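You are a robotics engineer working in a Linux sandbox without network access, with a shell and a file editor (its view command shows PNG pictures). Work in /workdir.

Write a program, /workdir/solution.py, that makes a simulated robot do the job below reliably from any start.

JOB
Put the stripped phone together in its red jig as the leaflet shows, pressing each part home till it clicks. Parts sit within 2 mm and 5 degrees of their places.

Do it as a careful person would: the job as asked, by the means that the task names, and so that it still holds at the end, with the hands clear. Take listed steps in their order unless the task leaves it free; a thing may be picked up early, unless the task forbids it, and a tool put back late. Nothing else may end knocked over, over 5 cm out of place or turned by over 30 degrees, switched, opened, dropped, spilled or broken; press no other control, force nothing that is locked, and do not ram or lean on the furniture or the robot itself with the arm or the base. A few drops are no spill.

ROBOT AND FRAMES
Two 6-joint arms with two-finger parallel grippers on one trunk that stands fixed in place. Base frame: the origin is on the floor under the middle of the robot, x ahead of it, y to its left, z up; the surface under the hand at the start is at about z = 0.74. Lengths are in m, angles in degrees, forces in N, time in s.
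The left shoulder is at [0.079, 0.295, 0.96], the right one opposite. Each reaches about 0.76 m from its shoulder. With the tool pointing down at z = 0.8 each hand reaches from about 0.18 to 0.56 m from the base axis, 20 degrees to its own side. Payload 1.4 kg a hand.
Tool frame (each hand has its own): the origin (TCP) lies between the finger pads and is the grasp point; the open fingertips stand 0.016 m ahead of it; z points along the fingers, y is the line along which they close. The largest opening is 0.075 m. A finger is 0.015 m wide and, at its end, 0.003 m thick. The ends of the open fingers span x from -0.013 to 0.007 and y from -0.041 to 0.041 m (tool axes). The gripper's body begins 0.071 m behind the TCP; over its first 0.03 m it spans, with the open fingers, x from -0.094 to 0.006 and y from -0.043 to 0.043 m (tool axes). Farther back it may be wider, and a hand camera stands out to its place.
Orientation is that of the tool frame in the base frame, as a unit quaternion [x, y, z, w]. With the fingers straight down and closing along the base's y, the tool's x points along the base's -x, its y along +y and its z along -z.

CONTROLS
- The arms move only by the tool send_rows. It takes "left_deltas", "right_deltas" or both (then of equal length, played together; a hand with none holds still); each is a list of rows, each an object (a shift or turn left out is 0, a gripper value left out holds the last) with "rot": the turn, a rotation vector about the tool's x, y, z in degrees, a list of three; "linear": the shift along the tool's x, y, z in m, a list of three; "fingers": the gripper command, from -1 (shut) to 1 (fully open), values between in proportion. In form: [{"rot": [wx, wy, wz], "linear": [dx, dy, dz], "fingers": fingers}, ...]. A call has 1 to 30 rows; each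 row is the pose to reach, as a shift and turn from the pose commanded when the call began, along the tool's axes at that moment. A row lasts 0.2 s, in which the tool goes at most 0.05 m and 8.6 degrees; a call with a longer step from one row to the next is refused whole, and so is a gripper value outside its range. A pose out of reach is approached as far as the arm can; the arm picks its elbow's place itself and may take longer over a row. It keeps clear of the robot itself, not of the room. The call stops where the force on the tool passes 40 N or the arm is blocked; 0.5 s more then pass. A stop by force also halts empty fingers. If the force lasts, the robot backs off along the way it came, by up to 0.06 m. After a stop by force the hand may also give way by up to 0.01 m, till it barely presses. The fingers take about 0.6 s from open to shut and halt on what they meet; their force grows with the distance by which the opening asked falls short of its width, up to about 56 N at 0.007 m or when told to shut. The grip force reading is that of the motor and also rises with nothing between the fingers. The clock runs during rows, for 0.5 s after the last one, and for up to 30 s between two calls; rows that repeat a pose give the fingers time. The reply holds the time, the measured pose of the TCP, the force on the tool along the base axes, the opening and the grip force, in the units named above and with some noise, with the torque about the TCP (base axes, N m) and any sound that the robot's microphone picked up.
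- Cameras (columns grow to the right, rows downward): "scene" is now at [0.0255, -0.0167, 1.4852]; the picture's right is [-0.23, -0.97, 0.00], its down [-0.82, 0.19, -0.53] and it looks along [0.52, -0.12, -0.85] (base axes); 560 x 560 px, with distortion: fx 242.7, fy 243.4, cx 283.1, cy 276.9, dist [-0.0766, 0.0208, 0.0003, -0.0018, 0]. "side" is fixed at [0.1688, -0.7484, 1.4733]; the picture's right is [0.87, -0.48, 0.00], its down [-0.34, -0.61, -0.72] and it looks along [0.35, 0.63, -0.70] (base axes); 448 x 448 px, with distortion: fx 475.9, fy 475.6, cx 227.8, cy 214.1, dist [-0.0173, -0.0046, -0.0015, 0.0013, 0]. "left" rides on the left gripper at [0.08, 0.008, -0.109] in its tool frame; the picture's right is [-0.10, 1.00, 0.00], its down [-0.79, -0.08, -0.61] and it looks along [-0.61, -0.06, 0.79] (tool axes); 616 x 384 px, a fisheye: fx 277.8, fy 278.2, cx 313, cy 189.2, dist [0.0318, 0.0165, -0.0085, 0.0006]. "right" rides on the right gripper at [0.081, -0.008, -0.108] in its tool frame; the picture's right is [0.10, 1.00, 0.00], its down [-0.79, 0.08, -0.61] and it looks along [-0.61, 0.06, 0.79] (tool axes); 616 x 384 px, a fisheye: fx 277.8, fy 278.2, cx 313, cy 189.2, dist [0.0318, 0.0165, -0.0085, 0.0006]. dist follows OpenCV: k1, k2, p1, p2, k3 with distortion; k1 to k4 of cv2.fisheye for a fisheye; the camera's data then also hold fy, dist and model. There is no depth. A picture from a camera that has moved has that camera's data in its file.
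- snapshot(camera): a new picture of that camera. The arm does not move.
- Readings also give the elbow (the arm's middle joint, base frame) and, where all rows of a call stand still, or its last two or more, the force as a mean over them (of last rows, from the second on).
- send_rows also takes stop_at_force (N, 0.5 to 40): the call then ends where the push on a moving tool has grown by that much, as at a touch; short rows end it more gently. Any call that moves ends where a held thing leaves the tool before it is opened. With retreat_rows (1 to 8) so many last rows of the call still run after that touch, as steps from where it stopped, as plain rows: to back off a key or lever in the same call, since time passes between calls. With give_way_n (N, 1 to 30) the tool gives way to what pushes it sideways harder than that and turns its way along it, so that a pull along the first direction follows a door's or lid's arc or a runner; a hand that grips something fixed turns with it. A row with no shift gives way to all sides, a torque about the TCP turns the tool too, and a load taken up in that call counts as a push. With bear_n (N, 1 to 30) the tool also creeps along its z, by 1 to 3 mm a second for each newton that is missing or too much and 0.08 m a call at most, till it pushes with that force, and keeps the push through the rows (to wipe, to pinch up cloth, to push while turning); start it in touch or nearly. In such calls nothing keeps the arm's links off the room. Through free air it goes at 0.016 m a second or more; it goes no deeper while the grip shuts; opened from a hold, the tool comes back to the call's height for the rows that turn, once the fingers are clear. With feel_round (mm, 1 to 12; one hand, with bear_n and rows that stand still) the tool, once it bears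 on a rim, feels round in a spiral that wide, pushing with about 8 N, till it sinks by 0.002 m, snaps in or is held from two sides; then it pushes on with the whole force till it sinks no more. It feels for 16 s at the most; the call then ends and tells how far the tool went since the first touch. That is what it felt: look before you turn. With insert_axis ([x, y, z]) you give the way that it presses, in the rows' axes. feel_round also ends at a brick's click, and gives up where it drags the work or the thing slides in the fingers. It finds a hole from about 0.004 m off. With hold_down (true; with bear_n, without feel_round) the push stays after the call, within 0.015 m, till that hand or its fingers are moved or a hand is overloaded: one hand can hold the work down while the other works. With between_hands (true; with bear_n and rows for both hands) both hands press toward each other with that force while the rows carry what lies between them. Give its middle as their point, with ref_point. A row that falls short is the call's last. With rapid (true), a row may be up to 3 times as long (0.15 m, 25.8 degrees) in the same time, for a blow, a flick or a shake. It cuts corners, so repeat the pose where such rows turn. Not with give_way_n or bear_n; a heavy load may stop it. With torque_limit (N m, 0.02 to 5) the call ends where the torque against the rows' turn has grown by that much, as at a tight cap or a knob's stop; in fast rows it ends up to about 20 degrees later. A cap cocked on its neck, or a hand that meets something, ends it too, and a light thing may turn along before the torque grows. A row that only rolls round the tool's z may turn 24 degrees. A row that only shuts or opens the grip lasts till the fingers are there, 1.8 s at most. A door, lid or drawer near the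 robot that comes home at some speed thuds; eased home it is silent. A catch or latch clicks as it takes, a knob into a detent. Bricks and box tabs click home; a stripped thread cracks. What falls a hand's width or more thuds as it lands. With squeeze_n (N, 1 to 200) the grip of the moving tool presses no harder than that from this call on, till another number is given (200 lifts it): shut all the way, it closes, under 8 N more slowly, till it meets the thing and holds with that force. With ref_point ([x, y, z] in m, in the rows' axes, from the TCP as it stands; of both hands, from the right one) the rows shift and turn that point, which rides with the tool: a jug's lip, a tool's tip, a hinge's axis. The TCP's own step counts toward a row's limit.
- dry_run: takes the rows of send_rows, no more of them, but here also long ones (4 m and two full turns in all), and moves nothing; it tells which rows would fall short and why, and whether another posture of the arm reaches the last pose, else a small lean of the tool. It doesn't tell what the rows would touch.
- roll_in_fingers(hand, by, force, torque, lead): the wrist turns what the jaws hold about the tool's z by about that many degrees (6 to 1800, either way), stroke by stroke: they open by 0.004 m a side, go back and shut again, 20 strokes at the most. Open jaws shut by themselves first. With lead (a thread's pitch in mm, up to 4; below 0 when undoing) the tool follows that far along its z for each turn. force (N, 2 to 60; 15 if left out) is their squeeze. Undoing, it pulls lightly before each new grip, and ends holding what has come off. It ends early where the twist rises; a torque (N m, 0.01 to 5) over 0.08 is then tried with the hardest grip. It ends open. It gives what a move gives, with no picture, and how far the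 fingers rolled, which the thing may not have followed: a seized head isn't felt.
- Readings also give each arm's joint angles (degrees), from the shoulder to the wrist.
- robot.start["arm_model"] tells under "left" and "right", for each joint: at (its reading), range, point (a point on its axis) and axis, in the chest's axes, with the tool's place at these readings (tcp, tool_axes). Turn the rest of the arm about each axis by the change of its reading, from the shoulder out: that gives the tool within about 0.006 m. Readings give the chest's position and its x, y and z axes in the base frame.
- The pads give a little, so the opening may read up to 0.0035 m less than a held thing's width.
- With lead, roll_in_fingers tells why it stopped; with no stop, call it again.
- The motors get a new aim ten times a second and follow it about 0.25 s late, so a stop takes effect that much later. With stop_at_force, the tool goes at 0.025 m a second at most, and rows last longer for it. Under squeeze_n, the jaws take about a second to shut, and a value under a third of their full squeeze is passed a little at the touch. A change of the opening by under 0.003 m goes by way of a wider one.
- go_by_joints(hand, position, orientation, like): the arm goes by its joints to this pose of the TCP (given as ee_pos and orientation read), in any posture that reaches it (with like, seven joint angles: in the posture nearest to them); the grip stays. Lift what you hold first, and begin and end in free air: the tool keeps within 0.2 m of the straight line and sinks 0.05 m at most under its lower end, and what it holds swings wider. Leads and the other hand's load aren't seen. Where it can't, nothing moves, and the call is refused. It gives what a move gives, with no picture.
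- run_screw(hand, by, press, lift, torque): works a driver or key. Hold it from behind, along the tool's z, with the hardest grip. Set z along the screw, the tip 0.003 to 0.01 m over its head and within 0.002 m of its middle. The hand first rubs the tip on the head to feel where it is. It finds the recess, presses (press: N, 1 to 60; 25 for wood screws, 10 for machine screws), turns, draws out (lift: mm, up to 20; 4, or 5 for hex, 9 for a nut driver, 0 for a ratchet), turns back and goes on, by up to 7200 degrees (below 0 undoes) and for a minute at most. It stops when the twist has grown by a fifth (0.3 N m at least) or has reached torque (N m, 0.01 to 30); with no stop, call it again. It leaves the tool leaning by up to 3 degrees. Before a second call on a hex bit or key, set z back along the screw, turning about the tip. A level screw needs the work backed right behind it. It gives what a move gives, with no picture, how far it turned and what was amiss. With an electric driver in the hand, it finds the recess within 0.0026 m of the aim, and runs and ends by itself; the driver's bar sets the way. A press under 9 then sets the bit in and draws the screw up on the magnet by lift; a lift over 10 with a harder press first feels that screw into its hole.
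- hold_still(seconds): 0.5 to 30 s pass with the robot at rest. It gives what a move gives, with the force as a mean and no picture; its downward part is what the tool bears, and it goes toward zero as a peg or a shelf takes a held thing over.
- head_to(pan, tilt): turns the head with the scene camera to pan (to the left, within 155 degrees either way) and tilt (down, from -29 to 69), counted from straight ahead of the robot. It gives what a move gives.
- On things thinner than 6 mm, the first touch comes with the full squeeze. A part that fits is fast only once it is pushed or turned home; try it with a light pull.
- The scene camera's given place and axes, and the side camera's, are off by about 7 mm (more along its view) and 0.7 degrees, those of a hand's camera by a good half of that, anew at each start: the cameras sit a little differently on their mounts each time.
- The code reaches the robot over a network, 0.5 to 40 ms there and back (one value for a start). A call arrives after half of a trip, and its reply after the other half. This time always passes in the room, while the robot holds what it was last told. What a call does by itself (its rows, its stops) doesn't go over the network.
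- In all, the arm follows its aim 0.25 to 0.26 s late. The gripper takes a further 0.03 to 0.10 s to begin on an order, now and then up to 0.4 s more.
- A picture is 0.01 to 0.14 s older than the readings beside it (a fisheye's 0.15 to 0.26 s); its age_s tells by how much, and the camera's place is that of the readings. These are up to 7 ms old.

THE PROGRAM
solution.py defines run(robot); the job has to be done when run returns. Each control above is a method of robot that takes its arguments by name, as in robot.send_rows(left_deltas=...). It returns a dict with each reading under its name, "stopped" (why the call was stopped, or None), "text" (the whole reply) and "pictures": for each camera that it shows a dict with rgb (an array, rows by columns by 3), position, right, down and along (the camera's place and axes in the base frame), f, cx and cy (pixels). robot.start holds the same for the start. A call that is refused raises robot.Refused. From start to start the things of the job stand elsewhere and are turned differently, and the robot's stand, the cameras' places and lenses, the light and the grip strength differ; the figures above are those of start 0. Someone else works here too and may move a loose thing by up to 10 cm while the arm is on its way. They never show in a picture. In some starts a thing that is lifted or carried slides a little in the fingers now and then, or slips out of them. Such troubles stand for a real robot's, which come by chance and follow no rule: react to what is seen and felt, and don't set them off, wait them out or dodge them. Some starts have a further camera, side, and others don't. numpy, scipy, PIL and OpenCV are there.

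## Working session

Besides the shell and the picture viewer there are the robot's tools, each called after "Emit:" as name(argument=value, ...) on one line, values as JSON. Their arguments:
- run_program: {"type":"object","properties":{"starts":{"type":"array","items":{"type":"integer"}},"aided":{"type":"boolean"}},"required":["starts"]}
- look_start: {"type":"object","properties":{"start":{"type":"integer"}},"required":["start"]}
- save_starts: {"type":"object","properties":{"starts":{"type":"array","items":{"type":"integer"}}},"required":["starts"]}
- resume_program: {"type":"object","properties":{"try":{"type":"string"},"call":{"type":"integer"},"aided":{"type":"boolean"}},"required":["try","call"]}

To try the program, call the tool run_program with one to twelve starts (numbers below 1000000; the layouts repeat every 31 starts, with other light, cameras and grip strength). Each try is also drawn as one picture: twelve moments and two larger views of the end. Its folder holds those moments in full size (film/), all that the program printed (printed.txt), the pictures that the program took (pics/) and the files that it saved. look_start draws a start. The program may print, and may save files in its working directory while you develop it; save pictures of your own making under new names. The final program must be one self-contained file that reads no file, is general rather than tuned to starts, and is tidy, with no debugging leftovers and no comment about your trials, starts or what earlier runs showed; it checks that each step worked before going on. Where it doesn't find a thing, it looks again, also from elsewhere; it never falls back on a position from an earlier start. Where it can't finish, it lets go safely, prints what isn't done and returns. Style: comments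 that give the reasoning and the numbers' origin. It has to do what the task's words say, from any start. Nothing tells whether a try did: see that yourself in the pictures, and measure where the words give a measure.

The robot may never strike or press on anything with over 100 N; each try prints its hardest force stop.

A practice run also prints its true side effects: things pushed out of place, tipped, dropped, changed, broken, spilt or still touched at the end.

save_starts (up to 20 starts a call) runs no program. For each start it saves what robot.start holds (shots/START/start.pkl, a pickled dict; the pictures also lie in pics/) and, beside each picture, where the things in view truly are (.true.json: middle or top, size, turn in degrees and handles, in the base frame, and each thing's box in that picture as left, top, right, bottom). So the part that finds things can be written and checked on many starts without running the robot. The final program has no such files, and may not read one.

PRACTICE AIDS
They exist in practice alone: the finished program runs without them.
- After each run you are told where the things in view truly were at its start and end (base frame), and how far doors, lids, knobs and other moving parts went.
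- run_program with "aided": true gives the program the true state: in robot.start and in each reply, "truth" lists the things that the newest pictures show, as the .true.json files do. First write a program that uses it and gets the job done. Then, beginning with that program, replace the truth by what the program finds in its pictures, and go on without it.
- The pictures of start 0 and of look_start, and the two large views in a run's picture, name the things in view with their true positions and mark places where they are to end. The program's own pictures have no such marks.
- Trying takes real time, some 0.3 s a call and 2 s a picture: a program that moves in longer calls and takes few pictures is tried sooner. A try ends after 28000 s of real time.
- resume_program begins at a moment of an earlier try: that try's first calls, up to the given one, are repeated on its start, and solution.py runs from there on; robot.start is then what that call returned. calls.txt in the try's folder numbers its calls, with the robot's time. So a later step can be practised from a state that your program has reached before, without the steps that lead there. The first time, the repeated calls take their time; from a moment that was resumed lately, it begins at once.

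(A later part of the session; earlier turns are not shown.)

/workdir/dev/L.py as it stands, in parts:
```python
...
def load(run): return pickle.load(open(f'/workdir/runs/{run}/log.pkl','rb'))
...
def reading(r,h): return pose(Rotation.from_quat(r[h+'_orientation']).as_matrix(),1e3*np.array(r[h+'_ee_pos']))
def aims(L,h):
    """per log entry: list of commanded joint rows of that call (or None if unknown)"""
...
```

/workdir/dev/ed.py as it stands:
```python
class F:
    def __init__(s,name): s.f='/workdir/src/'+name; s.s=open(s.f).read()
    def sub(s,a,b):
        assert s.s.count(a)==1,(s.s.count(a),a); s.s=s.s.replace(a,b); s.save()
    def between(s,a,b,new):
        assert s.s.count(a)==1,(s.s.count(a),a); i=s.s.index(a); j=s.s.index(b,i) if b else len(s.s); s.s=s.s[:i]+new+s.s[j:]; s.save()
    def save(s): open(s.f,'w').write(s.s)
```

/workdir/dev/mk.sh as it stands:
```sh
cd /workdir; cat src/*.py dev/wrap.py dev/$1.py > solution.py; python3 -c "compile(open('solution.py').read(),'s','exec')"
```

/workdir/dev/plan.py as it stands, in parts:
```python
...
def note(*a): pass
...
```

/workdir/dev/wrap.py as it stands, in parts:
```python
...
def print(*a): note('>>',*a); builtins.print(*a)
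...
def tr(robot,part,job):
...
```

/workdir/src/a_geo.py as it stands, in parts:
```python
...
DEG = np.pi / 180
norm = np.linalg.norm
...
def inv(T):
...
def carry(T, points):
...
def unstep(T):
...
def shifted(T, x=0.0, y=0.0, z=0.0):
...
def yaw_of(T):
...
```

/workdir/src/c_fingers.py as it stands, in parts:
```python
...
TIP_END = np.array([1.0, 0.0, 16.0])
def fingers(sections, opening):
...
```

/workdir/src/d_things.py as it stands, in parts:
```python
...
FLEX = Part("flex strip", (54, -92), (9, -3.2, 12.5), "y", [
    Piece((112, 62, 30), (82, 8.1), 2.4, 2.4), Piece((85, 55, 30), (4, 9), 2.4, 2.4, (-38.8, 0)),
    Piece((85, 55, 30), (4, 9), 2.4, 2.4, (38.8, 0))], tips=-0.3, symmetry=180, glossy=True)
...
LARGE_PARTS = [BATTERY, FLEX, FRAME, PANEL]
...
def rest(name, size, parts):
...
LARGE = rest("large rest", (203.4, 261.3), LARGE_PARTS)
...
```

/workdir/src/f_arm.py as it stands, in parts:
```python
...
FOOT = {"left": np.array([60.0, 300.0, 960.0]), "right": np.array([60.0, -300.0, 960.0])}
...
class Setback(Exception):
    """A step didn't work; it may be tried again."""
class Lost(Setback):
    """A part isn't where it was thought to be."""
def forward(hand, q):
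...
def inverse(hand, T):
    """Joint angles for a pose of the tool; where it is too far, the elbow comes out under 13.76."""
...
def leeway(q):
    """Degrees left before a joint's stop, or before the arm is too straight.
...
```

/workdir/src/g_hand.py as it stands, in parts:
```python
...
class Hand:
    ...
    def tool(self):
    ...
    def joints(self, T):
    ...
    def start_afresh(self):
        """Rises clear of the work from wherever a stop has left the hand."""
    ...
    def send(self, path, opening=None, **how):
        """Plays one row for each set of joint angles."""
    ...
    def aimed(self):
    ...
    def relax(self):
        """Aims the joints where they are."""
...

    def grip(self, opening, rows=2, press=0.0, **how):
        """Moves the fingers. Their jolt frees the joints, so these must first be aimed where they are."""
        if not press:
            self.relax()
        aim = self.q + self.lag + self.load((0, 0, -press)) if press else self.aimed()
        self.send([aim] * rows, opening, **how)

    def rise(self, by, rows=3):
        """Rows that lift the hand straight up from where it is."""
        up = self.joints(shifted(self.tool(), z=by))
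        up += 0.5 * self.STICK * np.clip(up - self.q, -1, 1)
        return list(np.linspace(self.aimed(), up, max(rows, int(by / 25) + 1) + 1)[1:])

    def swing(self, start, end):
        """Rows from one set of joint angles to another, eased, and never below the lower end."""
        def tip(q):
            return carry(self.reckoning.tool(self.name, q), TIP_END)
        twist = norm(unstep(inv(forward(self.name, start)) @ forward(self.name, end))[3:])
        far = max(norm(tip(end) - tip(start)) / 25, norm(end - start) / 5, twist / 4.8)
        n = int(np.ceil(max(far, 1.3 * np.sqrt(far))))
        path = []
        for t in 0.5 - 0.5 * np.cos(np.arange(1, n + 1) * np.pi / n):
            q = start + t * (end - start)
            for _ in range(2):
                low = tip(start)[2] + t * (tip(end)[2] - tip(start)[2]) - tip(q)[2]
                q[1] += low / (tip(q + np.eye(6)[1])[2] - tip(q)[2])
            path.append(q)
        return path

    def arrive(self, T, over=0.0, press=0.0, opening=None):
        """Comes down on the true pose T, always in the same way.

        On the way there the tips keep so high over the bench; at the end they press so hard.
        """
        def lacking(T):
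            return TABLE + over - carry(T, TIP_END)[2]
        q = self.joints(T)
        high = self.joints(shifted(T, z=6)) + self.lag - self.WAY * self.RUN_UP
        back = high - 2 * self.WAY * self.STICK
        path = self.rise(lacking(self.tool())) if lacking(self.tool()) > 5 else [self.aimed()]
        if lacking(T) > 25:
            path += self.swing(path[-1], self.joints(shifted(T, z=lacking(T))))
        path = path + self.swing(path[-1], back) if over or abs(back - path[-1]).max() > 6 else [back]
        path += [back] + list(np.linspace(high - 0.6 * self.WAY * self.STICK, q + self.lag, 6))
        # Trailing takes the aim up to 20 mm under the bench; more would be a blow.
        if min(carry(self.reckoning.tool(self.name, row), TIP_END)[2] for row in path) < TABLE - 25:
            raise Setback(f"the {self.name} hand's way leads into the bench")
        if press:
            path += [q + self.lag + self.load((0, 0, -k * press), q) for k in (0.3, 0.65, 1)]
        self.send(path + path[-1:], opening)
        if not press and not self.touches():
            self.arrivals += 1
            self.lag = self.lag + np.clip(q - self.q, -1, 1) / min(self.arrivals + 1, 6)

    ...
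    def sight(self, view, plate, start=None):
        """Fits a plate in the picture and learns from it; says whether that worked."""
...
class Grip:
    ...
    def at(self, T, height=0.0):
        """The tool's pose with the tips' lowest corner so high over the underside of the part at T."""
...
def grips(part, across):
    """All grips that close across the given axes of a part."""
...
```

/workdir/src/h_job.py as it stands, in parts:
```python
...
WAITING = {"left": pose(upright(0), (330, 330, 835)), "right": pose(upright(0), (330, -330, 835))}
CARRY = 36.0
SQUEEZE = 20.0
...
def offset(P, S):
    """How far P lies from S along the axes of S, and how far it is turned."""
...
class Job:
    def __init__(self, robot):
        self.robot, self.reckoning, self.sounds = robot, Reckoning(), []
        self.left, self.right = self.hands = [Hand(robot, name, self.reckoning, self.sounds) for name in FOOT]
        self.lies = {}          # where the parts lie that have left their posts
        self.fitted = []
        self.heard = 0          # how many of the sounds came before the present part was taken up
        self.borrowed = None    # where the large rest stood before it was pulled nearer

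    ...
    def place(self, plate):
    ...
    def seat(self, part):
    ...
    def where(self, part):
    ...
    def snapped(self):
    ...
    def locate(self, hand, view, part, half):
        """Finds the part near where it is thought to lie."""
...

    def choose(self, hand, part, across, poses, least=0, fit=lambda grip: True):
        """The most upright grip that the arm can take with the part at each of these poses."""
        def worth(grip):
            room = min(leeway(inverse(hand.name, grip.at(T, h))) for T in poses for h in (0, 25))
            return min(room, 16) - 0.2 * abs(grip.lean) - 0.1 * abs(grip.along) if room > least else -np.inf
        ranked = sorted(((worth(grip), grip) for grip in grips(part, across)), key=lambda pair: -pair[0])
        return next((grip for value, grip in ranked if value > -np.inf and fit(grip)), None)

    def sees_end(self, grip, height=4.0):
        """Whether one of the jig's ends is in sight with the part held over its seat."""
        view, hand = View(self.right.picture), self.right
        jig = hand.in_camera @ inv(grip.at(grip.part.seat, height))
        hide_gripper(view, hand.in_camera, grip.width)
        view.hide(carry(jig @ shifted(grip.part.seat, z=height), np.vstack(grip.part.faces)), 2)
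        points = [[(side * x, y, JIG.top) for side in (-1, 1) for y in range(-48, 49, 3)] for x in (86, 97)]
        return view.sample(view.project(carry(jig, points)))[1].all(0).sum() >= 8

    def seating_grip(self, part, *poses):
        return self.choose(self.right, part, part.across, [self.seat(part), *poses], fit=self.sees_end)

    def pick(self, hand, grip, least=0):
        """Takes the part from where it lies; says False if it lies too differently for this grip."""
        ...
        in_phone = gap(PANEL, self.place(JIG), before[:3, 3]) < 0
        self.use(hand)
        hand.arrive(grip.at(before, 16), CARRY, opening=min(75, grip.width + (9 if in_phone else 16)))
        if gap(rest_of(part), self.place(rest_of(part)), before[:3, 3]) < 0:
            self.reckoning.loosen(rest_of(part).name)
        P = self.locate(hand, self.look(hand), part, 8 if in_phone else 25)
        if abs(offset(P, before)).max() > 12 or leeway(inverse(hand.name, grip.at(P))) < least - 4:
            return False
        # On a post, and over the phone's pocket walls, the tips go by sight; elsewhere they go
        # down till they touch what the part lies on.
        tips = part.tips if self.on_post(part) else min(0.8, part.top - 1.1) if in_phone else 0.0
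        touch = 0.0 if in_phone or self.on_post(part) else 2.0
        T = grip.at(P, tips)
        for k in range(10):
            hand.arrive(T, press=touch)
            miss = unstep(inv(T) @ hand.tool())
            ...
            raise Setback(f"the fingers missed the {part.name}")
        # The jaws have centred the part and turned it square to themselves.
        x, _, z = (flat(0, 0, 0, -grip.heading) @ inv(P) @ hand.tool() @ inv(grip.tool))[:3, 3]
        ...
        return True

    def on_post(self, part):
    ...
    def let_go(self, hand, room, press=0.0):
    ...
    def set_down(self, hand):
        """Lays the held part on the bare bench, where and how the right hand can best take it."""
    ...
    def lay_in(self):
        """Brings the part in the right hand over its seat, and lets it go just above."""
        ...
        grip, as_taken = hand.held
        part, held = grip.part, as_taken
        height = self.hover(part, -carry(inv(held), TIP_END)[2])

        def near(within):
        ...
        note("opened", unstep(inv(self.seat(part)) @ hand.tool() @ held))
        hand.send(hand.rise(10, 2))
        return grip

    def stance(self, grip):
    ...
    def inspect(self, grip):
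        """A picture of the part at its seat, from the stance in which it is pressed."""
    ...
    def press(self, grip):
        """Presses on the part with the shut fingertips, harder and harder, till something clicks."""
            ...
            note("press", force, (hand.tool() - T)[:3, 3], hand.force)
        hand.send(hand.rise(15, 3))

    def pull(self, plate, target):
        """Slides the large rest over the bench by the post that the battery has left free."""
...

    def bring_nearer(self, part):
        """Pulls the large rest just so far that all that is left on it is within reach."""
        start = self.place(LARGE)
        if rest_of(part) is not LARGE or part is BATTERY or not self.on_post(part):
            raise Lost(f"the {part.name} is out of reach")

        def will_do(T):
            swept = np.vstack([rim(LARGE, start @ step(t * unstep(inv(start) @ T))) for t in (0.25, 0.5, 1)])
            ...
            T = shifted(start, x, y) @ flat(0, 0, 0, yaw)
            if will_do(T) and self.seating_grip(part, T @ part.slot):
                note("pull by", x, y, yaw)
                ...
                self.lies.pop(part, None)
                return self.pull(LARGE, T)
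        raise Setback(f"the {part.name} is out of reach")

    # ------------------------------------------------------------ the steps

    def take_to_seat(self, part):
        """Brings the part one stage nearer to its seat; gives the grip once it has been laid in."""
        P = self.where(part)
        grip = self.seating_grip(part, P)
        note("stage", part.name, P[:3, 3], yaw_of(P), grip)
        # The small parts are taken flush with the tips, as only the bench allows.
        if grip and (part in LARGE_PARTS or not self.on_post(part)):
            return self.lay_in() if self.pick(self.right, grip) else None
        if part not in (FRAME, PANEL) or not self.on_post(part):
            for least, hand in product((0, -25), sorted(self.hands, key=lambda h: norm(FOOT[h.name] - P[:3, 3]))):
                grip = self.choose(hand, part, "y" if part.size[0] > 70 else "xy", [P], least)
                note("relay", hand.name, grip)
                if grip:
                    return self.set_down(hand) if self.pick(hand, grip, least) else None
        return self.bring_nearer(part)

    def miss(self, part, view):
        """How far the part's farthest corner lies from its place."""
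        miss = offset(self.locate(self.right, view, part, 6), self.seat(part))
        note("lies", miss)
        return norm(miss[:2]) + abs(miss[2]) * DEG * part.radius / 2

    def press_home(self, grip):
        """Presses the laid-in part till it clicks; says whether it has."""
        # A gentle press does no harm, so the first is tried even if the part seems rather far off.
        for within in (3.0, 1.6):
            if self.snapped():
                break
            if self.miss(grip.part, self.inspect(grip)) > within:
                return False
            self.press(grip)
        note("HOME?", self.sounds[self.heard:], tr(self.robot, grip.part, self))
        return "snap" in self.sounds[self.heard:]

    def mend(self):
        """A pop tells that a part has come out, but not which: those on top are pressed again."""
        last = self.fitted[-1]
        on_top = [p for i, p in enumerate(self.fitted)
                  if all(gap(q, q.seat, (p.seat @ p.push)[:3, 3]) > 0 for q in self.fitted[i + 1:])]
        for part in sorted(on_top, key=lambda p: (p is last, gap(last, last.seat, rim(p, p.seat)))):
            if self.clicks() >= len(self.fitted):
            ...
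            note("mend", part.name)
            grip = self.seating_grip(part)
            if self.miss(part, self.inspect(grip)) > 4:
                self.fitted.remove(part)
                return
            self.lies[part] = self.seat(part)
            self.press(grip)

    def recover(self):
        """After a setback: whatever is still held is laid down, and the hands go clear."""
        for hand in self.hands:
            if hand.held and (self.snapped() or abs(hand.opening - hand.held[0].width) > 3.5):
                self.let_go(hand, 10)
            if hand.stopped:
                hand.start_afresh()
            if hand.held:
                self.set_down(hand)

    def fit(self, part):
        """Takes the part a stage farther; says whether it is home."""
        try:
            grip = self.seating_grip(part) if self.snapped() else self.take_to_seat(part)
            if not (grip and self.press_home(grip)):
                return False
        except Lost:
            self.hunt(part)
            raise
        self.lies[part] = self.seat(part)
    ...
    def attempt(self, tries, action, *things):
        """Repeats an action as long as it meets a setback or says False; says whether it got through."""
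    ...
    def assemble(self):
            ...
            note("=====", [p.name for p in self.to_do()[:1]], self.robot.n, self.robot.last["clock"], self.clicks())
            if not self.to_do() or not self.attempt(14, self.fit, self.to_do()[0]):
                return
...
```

```bash
cd /workdir; cat > /tmp/q.py <<'E'
exec(open('/workdir/dev/L.py').read())
for run,h,a,b in (('022_start4','left',371,382),('022_start4','left',487,494),('022_start6','right',727,734),('022_start25','right',237,251)):
  L=load(run); A=aims(L,h)
  for i in range(a,b):
    r,c=L[i][1:]
    if c[0]=='send_rows' and h+'_deltas' in c[1]:
        q=inverse(h,reading(r,h)); print(run[9:],i,'%2d'%len(A[i][1]),'aim',A[i][0][1:4],'aim-q',(A[i][0]-q)[1:4],'tip',carry(forward(h,q),TIP_END).round(1),r[h+'_force'],np.array(r[h+'_joint angles'])[[1,3,4]],r[h+'_grip_width'])
  print()
E
python3 /tmp/q.py
```

```text
4 372  9 aim [63.39 55.67 59.75] aim-q [-2.15  3.84 -2.9 ] tip [507.5 135.4 752.1] [0.7, -0.4, 0.5] [65.4 52.  62.5] 0.0527
4 373  9 aim [63.22 55.83 59.59] aim-q [-2.    3.38 -2.59] tip [507.3 135.3 752. ] [-0.9, 0.1, 0.7] [65.2 52.4 62.2] 0.0527
4 374  9 aim [63.06 56.   59.45] aim-q [-1.96  3.12 -2.22] tip [507.9 135.2 751.9] [0.3, -0.7, 0.7] [64.8 53.2 61.4] 0.0527
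4 375  9 aim [62.92 56.17 59.4 ] aim-q [-1.98  3.37 -2.61] tip [507.  134.7 753.3] [-2.4, 0.6, 1.7] [64.9 52.8 62. ] 0.0527
4 376  2 aim [64.89 52.79 62.01] aim-q [-2.41  2.9  -2.6 ] tip [502.7 135.5 746.5] [-2.9, 1.7, 1.1] [67.2 50.  64.5] 0.0527
4 377  7 aim [64.89 52.79 62.01] aim-q [-2.14  2.36 -2.01] tip [503.1 134.4 746.3] [-0.6, -0.8, 2.4] [67.1 50.2 64.2] 0.0366
4 378 30 aim [56.6  61.89 55.87] aim-q [-3.08  3.54 -2.53] tip [345.5 -73.5 772. ] [3.3, -3.0, -0.4] [59.7 58.4 58.3] 0.0366
4 379 11 aim [60.62 65.78 51.81] aim-q [-0.82  3.6  -2.84] tip [337.6 -65.9 741.9] [-2.9, 2.0, 4.1] [61.5 62.  54.8] 0.0366
4 380  2 aim [60.38 64.59 52.42] aim-q [-1.33  3.25 -3.79] tip [332.4 -65.9 743.5] [-3.1, 3.6, 1.4] [61.7 61.3 56.2] 0.0512
4 381 24 aim [ 18.22 118.39  45.61] aim-q [-2.66  2.04 -2.  ] tip [316.8 326.  815.9] [2.2, -0.2, 0.8] [ 20.8 116.4  47.6] 0.0515

4 487 28 aim [53.96 70.94 56.28] aim-q [-1.81  3.16 -2.39] tip [454.  102.7 768.1] [-0.1, -0.5, 0.4] [55.7 67.9 58.5] 0.0457
4 489  9 aim [55.59 72.08 53.48] aim-q [-2.07  3.03 -2.55] tip [451.8 103.5 747.9] [0.7, 0.0, 0.4] [57.6 69.1 56. ] 0.0457
4 490  9 aim [55.49 72.18 53.4 ] aim-q [-1.56  2.52 -2.11] tip [452.1 102.6 750.2] [-0.9, -0.6, 0.6] [57.  69.6 55.5] 0.0457
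4 491  2 aim [57.05 69.66 55.51] aim-q [-1.64  1.82 -1.85] tip [448.8 102.5 745.9] [-2.6, 1.6, 0.4] [58.6 68.  57.2] 0.0457
4 492  7 aim [57.05 69.66 55.51] aim-q [-1.86  2.19 -2.02] tip [449.2 101.3 745.8] [-2.5, 0.4, 0.2] [58.9 67.5 57.5] 0.0293
4 493 23 aim [62.7  62.08 56.64] aim-q [-1.14  3.67 -2.88] tip [364.4 -43.2 741.5] [2.6, -2.4, 3.9] [64.  58.2 59.6] 0.0293

6 727  2 aim [74.51 31.98 72.84] aim-q [-0.13 -0.08 -0.29] tip [ 585.4 -345.4  761.8] [0.8, -0.8, -1.0] [74.6 32.1 73. ] 0.0748
6 729  9 aim [76.15 33.05 69.88] aim-q [ 0.35  0.8  -0.53] tip [ 592.4 -345.6  750.3] [1.5, -0.9, 0.4] [75.5 32.9 70. ] 0.0748
6 730  2 aim [75.8  32.25 70.42] aim-q [ 0.42 -0.68  0.26] tip [ 591.7 -346.3  751. ] [-1.6, 0.8, 0.2] [75.4 32.9 70.2] 0.0748
6 731  7 aim [75.8  32.25 70.42] aim-q [ 0.09  0.55 -0.32] tip [ 593.8 -346.9  753.6] [-2.8, 1.6, 0.1] [75.7 31.8 70.7] 0.0517
6 732  2 aim [75.7  31.7  70.74] aim-q [-0.42  1.05 -0.31] tip [ 595.8 -347.5  754.6] [3.7, -1.0, 0.1] [76.2 30.6 71.1] 0.0517
6 733  3 aim [75.7  31.7  70.74] aim-q [-0.71  2.57 -1.54] tip [ 596.3 -347.8  758.7] [1.3, -0.1, -0.2] [76.5 29.  72.3] 0.0705

25 237 10 aim [73.16 39.03 66.83] aim-q [ 1.37 -1.44  0.73] tip [ 576.1 -142.4  759.5] [0.9, -0.6, 0.6] [71.8 40.4 66.2] 0.0471
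25 238 10 aim [73.23 38.86 66.98] aim-q [ 1.19 -1.32  0.69] tip [ 575.7 -142.2  758.8] [-5.6, -1.1, 0.1] [72.  40.3 66.3] 0.0471
25 239 10 aim [73.25 38.7  67.1 ] aim-q [ 0.92 -0.26 -0.14] tip [ 576.6 -142.2  761.4] [0.8, -0.3, 0.2] [72.3 39.  67.2] 0.0471
25 240  2 aim [72.33 38.95 67.25] aim-q [ 0.04 -1.03  0.4 ] tip [ 573.7 -143.6  757.2] [4.0, 0.0, -1.7] [72.2 40.1 66.8] 0.0471
25 242  9 aim [73.17 38.97 66.86] aim-q [ 0.76  0.06 -0.21] tip [ 577.9 -143.6  761.7] [0.6, -0.5, 0.6] [72.4 38.9 67. ] 0.0471
25 243 10 aim [73.12 39.06 66.82] aim-q [ 0.86 -0.1  -0.22] tip [ 577.2 -143.1  762. ] [-0.6, -0.1, 1.2] [72.3 39.1 67.1] 0.0471
25 244  2 aim [72.26 39.15 67.04] aim-q [-0.2   0.19 -0.33] tip [ 576.1 -143.6  761.1] [1.6, -0.2, -0.5] [72.4 39.1 67.3] 0.0471
25 246  9 aim [72.91 39.42 66.59] aim-q [ 1.04 -0.18 -0.18] tip [ 577.4 -141.8  763.7] [0.7, -0.7, 0.7] [72.  39.5 66.8] 0.0471
25 247  2 aim [71.87 39.6  66.76] aim-q [-0.21  0.3  -0.28] tip [ 577.2 -142.7  763.2] [1.1, -0.1, 0.3] [71.9 39.6 66.9] 0.0471
25 249  2 aim [72.08 39.3  67.04] aim-q [ 0.07 -0.85  0.27] tip [ 574.6 -143.5  759.9] [2.0, 0.3, -0.3] [71.9 40.3 66.7] 0.0471
25 250  2 aim [72.08 39.3  67.04] aim-q [ 0.16 -1.02  0.36] tip [ 574.4 -143.3  759.9] [-1.2, -0.3, 0.5] [71.9 40.3 66.7] 0.0538
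```

```bash
cd /workdir; cat > /tmp/q.py <<'E'
exec(open('/workdir/dev/L.py').read())
for run,h in (('022_start4','left'),('022_start17','left'),('022_start2','left'),('022_start4','right')):
  L=load(run); A=aims(L,h); o=[]
  for i in range(1,len(L)):
    r,c=L[i][1:]
    if c[0]=='send_rows' and h+'_deltas' in c[1] and A[i][0] is not None:
        q=inverse(h,reading(r,h)); n=len(A[i][1])
        if n==2 and abs(A[i][0]-inverse(h,reading(L[i-1][1],h))).max()<.02: o.append('%d:%s'%(i,unstep(inv(forward(h,A[i][0]))@reading(r,h))[:3].round().astype(int)))
        if min(a[2] for a in A[i][1])<26: o.append('<%d el%.0f>'%(i,min(a[2] for a in A[i][1])))
        m=np.abs(np.array(A[i][1])).max(0)
        if m[3]>84 or m[4]>84 or m[5]>114 or m[2]>140: o.append('<%d lim%s>'%(i,m[2:].round()))
  print(run,h,' '.join(o).replace('[ ','[').replace('  ',' ')[:1200])
E
python3 /tmp/q.py
```

```text
022_start4 left 29:[0 0 0] 57:[0 0 0] 86:[0 0 0] 130:[0 -1 1] 155:[1 0 0] 183:[2 1 1] 230:[4 3 3] 376:[3 2 7] 491:[2 1 4]
022_start17 left 55:[0 0 0] 90:[0 0 0] 142:[-1 0 1] 174:[0 -2 0] 235:[1 -1 -1] 309:[1 -1 0] 401:[0 -2 -1]
022_start2 left 58:[0 0 0] 88:[0 0 0] <133 el26> 140:[2 -1 2] 169:[0 0 0] 200:[0 0 0] 229:[0 0 0] 304:[0 0 0] 395:[0 0 0]
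022_start4 right 43:[0 0 0] 45:[0 0 0] 46:[0 0 0] 72:[0 0 0] 74:[0 0 0] 75:[0 0 0] 108:[0 0 0] 114:[-1 0 0] 144:[1 -1 1] 147:[0 0 0] 148:[0 0 0] 168:[0 0 0] 170:[0 0 0] 213:[0 0 0] 215:[0 0 0] 243:[-1 0 0] 246:[0 0 0] 248:[0 0 0] 249:[0 0 0] 260:[0 0 0] 266:[0 0 0] 268:[0 0 0] 279:[0 0 0] 289:[-1 1 -1] 291:[0 0 0] 292:[0 1 0] 305:[0 0 0] 311:[0 0 0] 316:[1 0 0] 318:[0 0 0] 343:[0 0 0] 352:[0 0 0] 359:[0 0 0] 361:[0 0 0] 391:[-1 0 0] 395:[1 0 1] 401:[1 0 0] 403:[0 0 0] 414:[0 0 0] 420:[1 0 0] 426:[0 0 0] 434:[1 0 0] 437:[0 0 0] 440:[0 0 0] 441:[0 0 0] 449:[0 0 0] 454:[1 0 0] 456:[0 0 0] 471:[0 0 0] 476:[0 0 0] 478:[0 0 0] 507:[0 0 0] 509:[0 0 0]
```

```bash
cd /workdir; cat > dev/jump2.py <<'E'
exec(open('/workdir/dev/L.py').read()); import os
J=[]
for d in sorted(sum([glob.glob(f'/workdir/runs/{a}*') for a in sys.argv[1:]],[])):
    run=os.path.basename(d); L=load(run)
    for h in FOOT:
        A=aims(L,h); bad=False
        for i in range(2,len(L)-1):
            c=L[i][2]
            if c[0]=='send_rows' and L[i][1]['stopped']: bad=True
            if c[0]=='go_by_joints' and c[1]['hand']==h: bad=False
            if bad or c[0]!='send_rows' or h+'_deltas' not in c[1] or A[i][0] is None or A[i-1][0] is None or L[i-1][2][0]!='send_rows': continue
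            Q=[inverse(h,reading(L[j][1],h)) for j in (i-1,i,i+1)]
            if len(A[i][1])==2 and abs(A[i][0]-Q[0]).max()<.02 and len(A[i-1][1])>7:
                f=L[i+1][2][0]=='send_rows' and h+'_deltas' in L[i+1][2][1] and 'fingers' in L[i+1][2][1][h+'_deltas'][0]
                ja=[np.array(L[j][1][h+'_joint angles'])[[1,3,4]] for j in (i-1,i,i+1)]
                t=[carry(forward(h,q),TIP_END) for q in Q]
                J.append(np.r_[Q[0][2],(A[i-1][0]-Q[0])[1:4],(Q[1]-Q[0])[1:4],ja[1]-ja[0],(ja[2]-ja[1]) if f else [np.nan]*3,ja[0]-Q[0][1:4],norm(t[1]-t[0]),norm(t[2]-t[0]) if f else np.nan])
J=np.array(J)
for a,b in ((0,36),(36,45),(45,55),(55,70),(70,85),(85,140)):
    K=J[(J[:,0]>=a)&(J[:,0]<b)]
    print(a,b,len(K),'lag',K[:,1:4].mean(0),K[:,1:4].std(0),'relax',K[:,7:10].mean(0),K[:,7:10].std(0),'fing sd',np.nanstd(K[:,10:13],0),'ja-q',K[:,14].mean().round(2),K[:,14].std().round(2),'tip',np.sqrt(np.nanmean(K[:,16:]**2,0)),'corr %.2f'%np.corrcoef(K[:,2],K[:,8])[0,1])
E
python3 dev/jump2.py 021 022
```

```text
0 36 5 lag [ 0.67  0.29 -0.35] [0.39 0.72 0.44] relax [-0.02  0.06 -0.04] [0.15 0.39 0.26] fing sd [0.3  0.61 0.44] ja-q 0.35 0.18 tip [2.11 3.74] corr 0.79
36 45 21 lag [ 0.84  0.08 -0.2 ] [0.27 0.51 0.36] relax [ 0.01  0.09 -0.01] [0.1  0.31 0.24] fing sd [0.06 0.17 0.11] ja-q -0.03 0.16 tip [1.62 1.45] corr -0.28
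45 55 127 lag [ 0.83  0.19 -0.24] [0.27 0.49 0.36] relax [-0.03  0.04 -0.01] [0.06 0.2  0.14] fing sd [0.09 0.15 0.1 ] ja-q 0.01 0.15 tip [1.16 1.85] corr -0.16
55 70 135 lag [ 0.88  0.12 -0.19] [0.2  0.35 0.3 ] relax [-0.03  0.03  0.02] [0.06 0.08 0.1 ] fing sd [0.04 0.13 0.11] ja-q -0.01 0.13 tip [0.76 1.16] corr 0.01
70 85 52 lag [ 0.77  0.25 -0.25] [0.21 0.32 0.31] relax [-0.04  0.    0.05] [0.05 0.07 0.1 ] fing sd [0.02 0.12 0.11] ja-q 0.01 0.1 tip [0.75 1.07] corr -0.03
85 140 67 lag [ 0.63  0.27 -0.07] [0.33 0.3  1.03] relax [-0.03 -0.01  0.01] [0.07 0.07 0.15] fing sd [0.04 0.04 0.1 ] ja-q 0.0 0.08 tip [0.86 0.85] corr -0.11
```

```bash
cd /workdir; grep -h "closed" runs/022_start2/notes.txt | awk '{printf "%s/%s ",$2,$3}' | sed 's/\([0-9]\.[0-9]\)[0-9]*/\1/g'; echo; cat > /tmp/e.py <<'E'
exec(open('/workdir/dev/ed.py').read())
f=F('g_hand.py')
f.between("    def rise(self, by, rows=3):","    def swing(",'''    def rise(self, by):
        """Rows that lift the hand straight up. They are long and lead each joint by its friction, so
        that all joints start at once; else the tips would first sweep sideways."""
        n = int(by / 21) + 1
        ups = [self.joints(shifted(self.tool(), z=by * (k + 1) / n)) for k in range(n)]
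        return [up + self.STICK * np.clip((ups[-1] - self.q) / 0.3, -1, 1) for up in ups + ups[-1:]]

''')
f.sub("""            path.append(q)
        return path
""","""            path.append(q)
        # Drawing the arm in, the shoulder trails by up to 2 degrees, which lets the hand hang 18 mm low.
        drawing = np.clip(np.diff([q[1] for q in [start] + path]) / 0.5, -1, 0)
        return path + drawing[:, None] * (0, 2, 0, 0, 0, 0)
""")
f.sub("""        if lacking(T) > 25:
            path += self.swing(path[-1], self.joints(shifted(T, z=lacking(T))))
        path = path + self.swing(path[-1], back) if over or abs(back - path[-1]).max() > 6 else [back]
""","""        if lacking(T) > 25:
            path += self.swing(path[-1], self.joints(shifted(T, z=lacking(T))))
        path = path + self.swing(path[-1], back) if over or abs(back - path[-1]).max() > 6 else [back]
""")
f.sub("return path + drawing[:, None] * (0, 2, 0, 0, 0, 0)","return list(path + drawing[:, None] * (0, 2, 0, 0, 0, 0))")
f.sub('''    def grip(self, opening, rows=2, press=0.0, **how):
        """Moves the fingers. Their jolt frees the joints, so these must first be aimed where they are."""
        if not press:
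            self.relax()
''','''    def grip(self, opening, rows=2, press=0.0, **how):
        """Moves the fingers. Their jolt frees the joints, so these must first be aimed where they are."""
        if not press and abs(self.aimed() - self.q).max() > 0.45:
            self.relax()
''')
f=F('h_job.py')
f.sub("CARRY = 36.0","CARRY = 40.0")
f.sub("""        self.borrowed = None """,'''        self.laid_with = {}     # the grip with which each part was laid in
        self.misses = []        # the parts and headings of the grips that have failed
        self.borrowed = None ''')
f.between("    def choose(","    def sees_end(",'''    def choose(self, hand, part, across, poses, least=0, fit=lambda grip: True):
        """The most upright grip that the arm can take with the part at each of these poses,
        at the last with the least leeway given."""
        def worth(grip):
            room = [min(leeway(inverse(hand.name, grip.at(T, h))) for h in (0, 25)) for T in poses]
            if room[-1] < least or min(room[:-1], default=0) < 0:
                return -np.inf
            return (min(*room, 16) - 0.2 * abs(grip.lean) - 0.1 * abs(grip.along)
                    - 4 * self.misses.count((part, grip.heading)))
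        ranked = sorted(((worth(grip), grip) for grip in grips(part, across)), key=lambda pair: -pair[0])
        return next((grip for value, grip in ranked if value > -np.inf and fit(grip)), None)

''')
f.sub('''    def seating_grip(self, part, *poses):
        return self.choose(self.right, part, part.across, [self.seat(part), *poses], fit=self.sees_end)
''','''    def seating_grip(self, part, *poses, least=0):
        return self.choose(self.right, part, part.across, [self.seat(part), *poses], least, self.sees_end)
''')
f.between("        # On a post, and over the phone's pocket walls","        # The jaws have centred",'''        # On a post, and over the phone's pocket walls, the tips go by sight. On the bench, and beside
        # the flex on the battery, they go down till they touch what the part lies on.
        by_sight = self.on_post(part) or in_phone and part is not FLEX
        tips = part.tips if self.on_post(part) else min(0.8, part.top - 1.1) if by_sight else 0.0
        touch = 0.0 if by_sight else 2.0
        T = grip.at(P, tips)

        def near(more):
            miss = unstep(inv(T) @ hand.tool())
            note("pick miss", miss, hand.force)
            return norm(miss[:2]) < 1.6 + more and abs(miss[2]) < (0.5 if in_phone else 0.9) + more + touch
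        for k in range(10 if by_sight else 3):
            hand.arrive(T, press=touch)
            if near(0.1 * k):
                if by_sight:
                    hand.relax()
                if near(0.1 * k + 0.4):
                    break
        # Shutting farther than needed for the squeeze would only make a miss worse.
        hand.grip(grip.width - 5, 7, press=touch, squeeze_n=SQUEEZE)
        note("closed", hand.opening, hand.reply[hand.name + "_grasp_force"], unstep(inv(T) @ hand.tool()))
        if not -3 < hand.opening - grip.width < 1.5:
            self.misses.append((part, grip.heading))
            hand.grip(grip.width + 9, 3)
            raise Setback(f"the fingers missed the {part.name}")
''')
f.sub("""        hand.send(hand.rise(10, 2))
        return grip
""","""        hand.send(hand.rise(20))
""")
f.sub("""        part, held = grip.part, as_taken
""","""        part, held = grip.part, as_taken
        self.laid_with[part] = grip
""")
f.sub("hand.send(hand.rise(15, 3))","hand.send(hand.rise(20))")
f.between("    def bring_nearer(","        def will_do(",'''    def bring_nearer(self, part):
        """Pulls the large rest just so far that all that is left on it is within reach, if it can."""
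        start = self.place(LARGE)

''')
f.sub("""            if will_do(T) and self.seating_grip(part, T @ part.slot):""","""            if will_do(T) and self.seating_grip(part, T @ part.slot, least=16):""")
f.sub("""                return self.pull(LARGE, T)
        raise Setback(f"the {part.name} is out of reach")
""","""                self.pull(LARGE, T)
                return True
        return False
""")
f.between("    def take_to_seat(","    def mend(",'''    def take_to_seat(self, part):
        """Brings the part one stage nearer to its seat."""
        P = self.where(part)
        # A nearly straight arm is unsteady. The battery's post, once it is free, is a handle on the rest.
        if part in LARGE_PARTS[1:] and self.on_post(part):
            if not self.seating_grip(part, P, least=8) and self.bring_nearer(part):
                return
        grip = self.seating_grip(part, P)
        note("stage", part.name, P[:3, 3], yaw_of(P), grip)
        # The small parts are taken flush with the tips, as only the bench allows.
        if grip and (part in LARGE_PARTS or not self.on_post(part)):
            if self.pick(self.right, grip):
                self.lay_in()
            return
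        for least, hand in product((0, -25), sorted(self.hands, key=lambda h: norm(FOOT[h.name] - P[:3, 3]))):
            grip = self.choose(hand, part, "y" if part.size[0] > 70 else "xy", [P], least)
            note("relay", hand.name, grip)
            if grip:
                if self.pick(hand, grip, least):
                    self.set_down(hand)
                return
        raise Lost(f"the {part.name} is out of reach")

    def lies_right(self, grip, within):
        """Whether the part lies near enough to its seat to be pressed. A click doesn't straighten it."""
        part = grip.part
        miss = offset(self.locate(self.right, self.inspect(grip), part, 8), self.seat(part))
        note("lies", miss)
        return norm(miss[:2]) < within and abs(miss[2]) < min(3.6, 2 / part.radius / DEG)

    def press_home(self, part):
        """Presses the part, if it lies at its seat, till it clicks; says whether it has."""
        if part not in self.laid_with or norm(offset(self.where(part), self.seat(part))[:2]) > 8:
            return False
        for first in (True, False):
            if self.snapped():
                break
            # A gentle press does no harm, so the first is tried even if the part seems rather far off.
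            if not self.lies_right(self.laid_with[part], 2.6 if first or "snap" in self.sounds[self.heard:] else 1.4):
                return False
            self.press(self.laid_with[part])
        note("HOME?", self.sounds[self.heard:], tr(self.robot, part, self))
        return "snap" in self.sounds[self.heard:]

''')
f.sub("""            grip = self.seating_grip(part)
            if self.miss(part, self.inspect(grip)) > 4:
                self.fitted.remove(part)
                return
            self.lies[part] = self.seat(part)
            self.press(grip)
""","""            grip = self.laid_with[part]
            if norm(offset(self.locate(self.right, self.inspect(grip), part, 8), self.seat(part))[:2]) > 4:
                self.fitted.remove(part)
                return
            self.lies[part] = self.seat(part)
            self.press(grip)
""")
f.between("    def recover(","        except Lost:",'''    def recover(self):
        """After a setback: whatever is still held is laid down, and the hands go clear."""
        # A stop sets the commanded poses of both hands to where they stand.
        self.left.stopped = self.right.stopped = self.left.stopped or self.right.stopped
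        for hand in self.hands:
            if hand.held and (self.snapped() or abs(hand.opening - hand.held[0].width) > 3.5):
                self.let_go(hand, 10)
            if hand.stopped:
                hand.start_afresh()
            if hand.held:
                self.set_down(hand)

    def fit(self, part):
        """Takes the part a stage farther; says whether it is home."""
        try:
            if not self.press_home(part):
                self.take_to_seat(part)
                return False
''')
f.sub("self.attempt(14, self.fit","self.attempt(16, self.fit")
E
python3 /tmp/e.py; sh dev/mk.sh e7; cat dev/plan.py | head -50
```

```text
8.1/21.6 7.8/21.1 11.0/22.7 11.4/22.2 35.5/15.8 35.3/15.2 19.0/15.9 19.0/15.8 16.8/15.6 16.9/16.3 18.0/16.1 17.3/15.8 8.7/36.0 8.3/36.2 47.1/16.3 6.8/37.4 54.1/15.8 54.6/16.3 61.6/16.1 61.3/15.4 13.7/15.6 14.0/15.4 
exec(open('/workdir/dev/L.py').read())
sys.path.insert(0,'dev'); import lay
def note(*a): pass
class Fake:
    def __init__(s,k): s.start=pickle.load(open(f'/workdir/shots/{k}/start.pkl','rb'))
JIGS={2:(528,-190),5:(478,-90),13:(478,-90),18:(478,-90),21:(478,-90),25:(578,-140)}
for s in map(int,sys.argv[1:]) if sys.argv[1:] else range(31):
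    L,_=lay.layout(s); t0=time.time()
    job=Job(Fake(s)); K=job.reckoning; job.right.picture=job.robot.start['pictures']['right']
    jig=JIGS[s] if L['jig'] is None else L['jig']*1e3
    K.put(SMALL.name,flat(*L['small'][0]*1e3,740,L['small'][1]),(1,1)); K.put(LARGE.name,flat(*L['large'][0]*1e3,740,L['large'][1]),(1,1)); K.put(JIG.name,flat(*jig,740,-90),(1,1))
    r=[]
    def pull(pl,T):
        g=job.choose(job.right,HANDLE,'xy',[U@HANDLE.slot for U in (job.place(pl),T)])
        r.append('PULL %s %s'%((T-job.place(pl))[:2,3].round(),g)); K.put(pl.name,T,(1,1))
    job.pull=pull
    for p in ORDER:
        if p in LARGE_PARTS:
            g=job.seating_grip(p,job.where(p))
            if g is None and p in (FRAME,PANEL):
                try: job.bring_nearer(p)
                except Setback as e: r.append(str(e))
                g=job.seating_grip(p,job.where(p))
            r.append(f'{p.name[:3]}{g and (g.heading,g.lean,g.along)}')
        else:
            g=job.seating_grip(p); a=job.choose(job.left,p,'xy',[job.where(p)])
            r.append(f'{p.name[:6]}{a and a.lean}{g and (g.heading,g.lean)}')
    print(s,job.left.calibrated and job.right.calibrated,np.array(jig),' '.join(r).replace(', ',','),round(time.time()-t0))
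```

```bash
cd /workdir; ls; ls src dev; wc -l src/*.py; cat dev/mk.sh; cat dev/e7.py; cat dev/wrap.py
```

```text
dev
ds
ds2
pics
runs
shots
solution.py
src
start0
tr.py
dev:
D.py
L.py
b1.py
b2.py
base0.py
base1.py
bias.py
crop.py
drops.py
ds.py
e1.py
e2.py
e3.py
e4.py
e5.py
e6.py
e7.py
e8.py
ed.py
f1.py
f2.py
g1.py
g2.py
h1.py
j1.py
j2.py
jump.py
jump2.py
k2.py
kin.py
kinfit.py
lag.py
lay.py
mk.sh
mont.py
o1.py
p1.py
p2.py
p3.py
p4.py
p5.py
p6.py
p7.py
p8.py
p9.py
plan.py
r1.py
reach.py
rp.py
s1.py
scores.py
sec.sh
show.py
slips.py
t1.py
t2.py
t3.py
v1.py
v10.py
v2.py
v3.py
v4.py
v5.py
v6.py
v7.py
v8.py
v9.py
vis.py
wrap.py

src:
a_geo.py
b_view.py
c_fingers.py
d_things.py
e_plate.py
f_arm.py
g_hand.py
h_job.py
   86 src/a_geo.py
  243 src/b_view.py
   52 src/c_fingers.py
  102 src/d_things.py
   79 src/e_plate.py
  152 src/f_arm.py
  228 src/g_hand.py
  589 src/h_job.py
 1531 total
cd /workdir; cat src/*.py dev/wrap.py dev/$1.py > solution.py; python3 -c "compile(open('solution.py').read(),'s','exec')"
def main(robot): final_run(robot)
import pickle, time, builtins
NOTES=open('notes.txt','w')
def note(*a): builtins.print('  ',*a,file=NOTES,flush=True)
def print(*a): note('>>',*a); builtins.print(*a)
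LOG=[]
class Proxy:
    def __init__(s,r):
        s._r=r; s.start=r.start; s.Refused=r.Refused; s.tag='start'; s.last=r.start; s.truth={}; s.n=0; s.t0=time.time(); s.real={}
        LOG.append(('start',dict(r.start),None)); s._truth(r.start)
    def _truth(s,r):
        for t in r.get('truth') or []: s.truth[t['name']]=t
    def __getattr__(s,name):
        f=getattr(s._r,name)
        def g(**kw):
            t=time.time(); r=f(**kw); s.n+=1; s._truth(r)
            a=s.real.setdefault(name,[0,0.]); a[0]+=1; a[1]+=time.time()-t
            ex=[l for l in r['text'].split('\n') if not l.startswith(('left_','right_','chest','head','clock','left joints allow','right joints allow'))]
            if name!='snapshot':
                s.last=r
                if ex: note('[%d %s]'%(s.n,name),ex)
            LOG.append((s.tag,{**s.last,**r},(name,kw)))
            return r
        return g
final_run=run
def run(robot):
    p=Proxy(robot); np.set_printoptions(precision=2,suppress=True,linewidth=200)
    try: main(p)
    finally:
        note('real time',round(time.time()-p.t0),{k:(v[0],round(v[1])) for k,v in p.real.items()},'clock',p.last['clock'])
        pickle.dump(LOG,open('log.pkl','wb'))
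def true_pose(robot,name,z=None):
    t=robot.truth[name]; return flat(t['centre'][0]*1e3,t['centre'][1]*1e3,t['foot_top_z'][0]*1e3 if z is None else z,t['yaw'])
NAMES={MACRO:'macro camera',CAMERA:'main camera',BOARD:'green main board',SHIELD:'copper shield',SPEAKER:'black loudspeaker',CHARGER:'blue charging board',MOTOR:'vibration motor',BATTERY:'white phone battery',FLEX:'orange flex strip',COVER:'black board cover',FRAME:'silver inner frame',PANEL:'grey back panel',BEZEL:'twin lens bezel'}
def tr(robot,part,job):
    t=robot.truth.get(NAMES[part]); c=robot.truth.get('bare chassis')
    if not t: return ''
    P=true_pose(robot,NAMES[part]); z=np.array(t['foot_top_z'])*1e3-740
    if c and norm((P-true_pose(robot,'bare chassis'))[:2,3])<100:
        return 'TRUTH %s tilt %s z %s'%(offset(P,true_pose(robot,'bare chassis',740)@part.seat),t['tilt'],z)
    return 'TRUTH abs %s yaw %s tilt %s z %s'%(P[:2,3],t['yaw'],t['tilt'],z)
```

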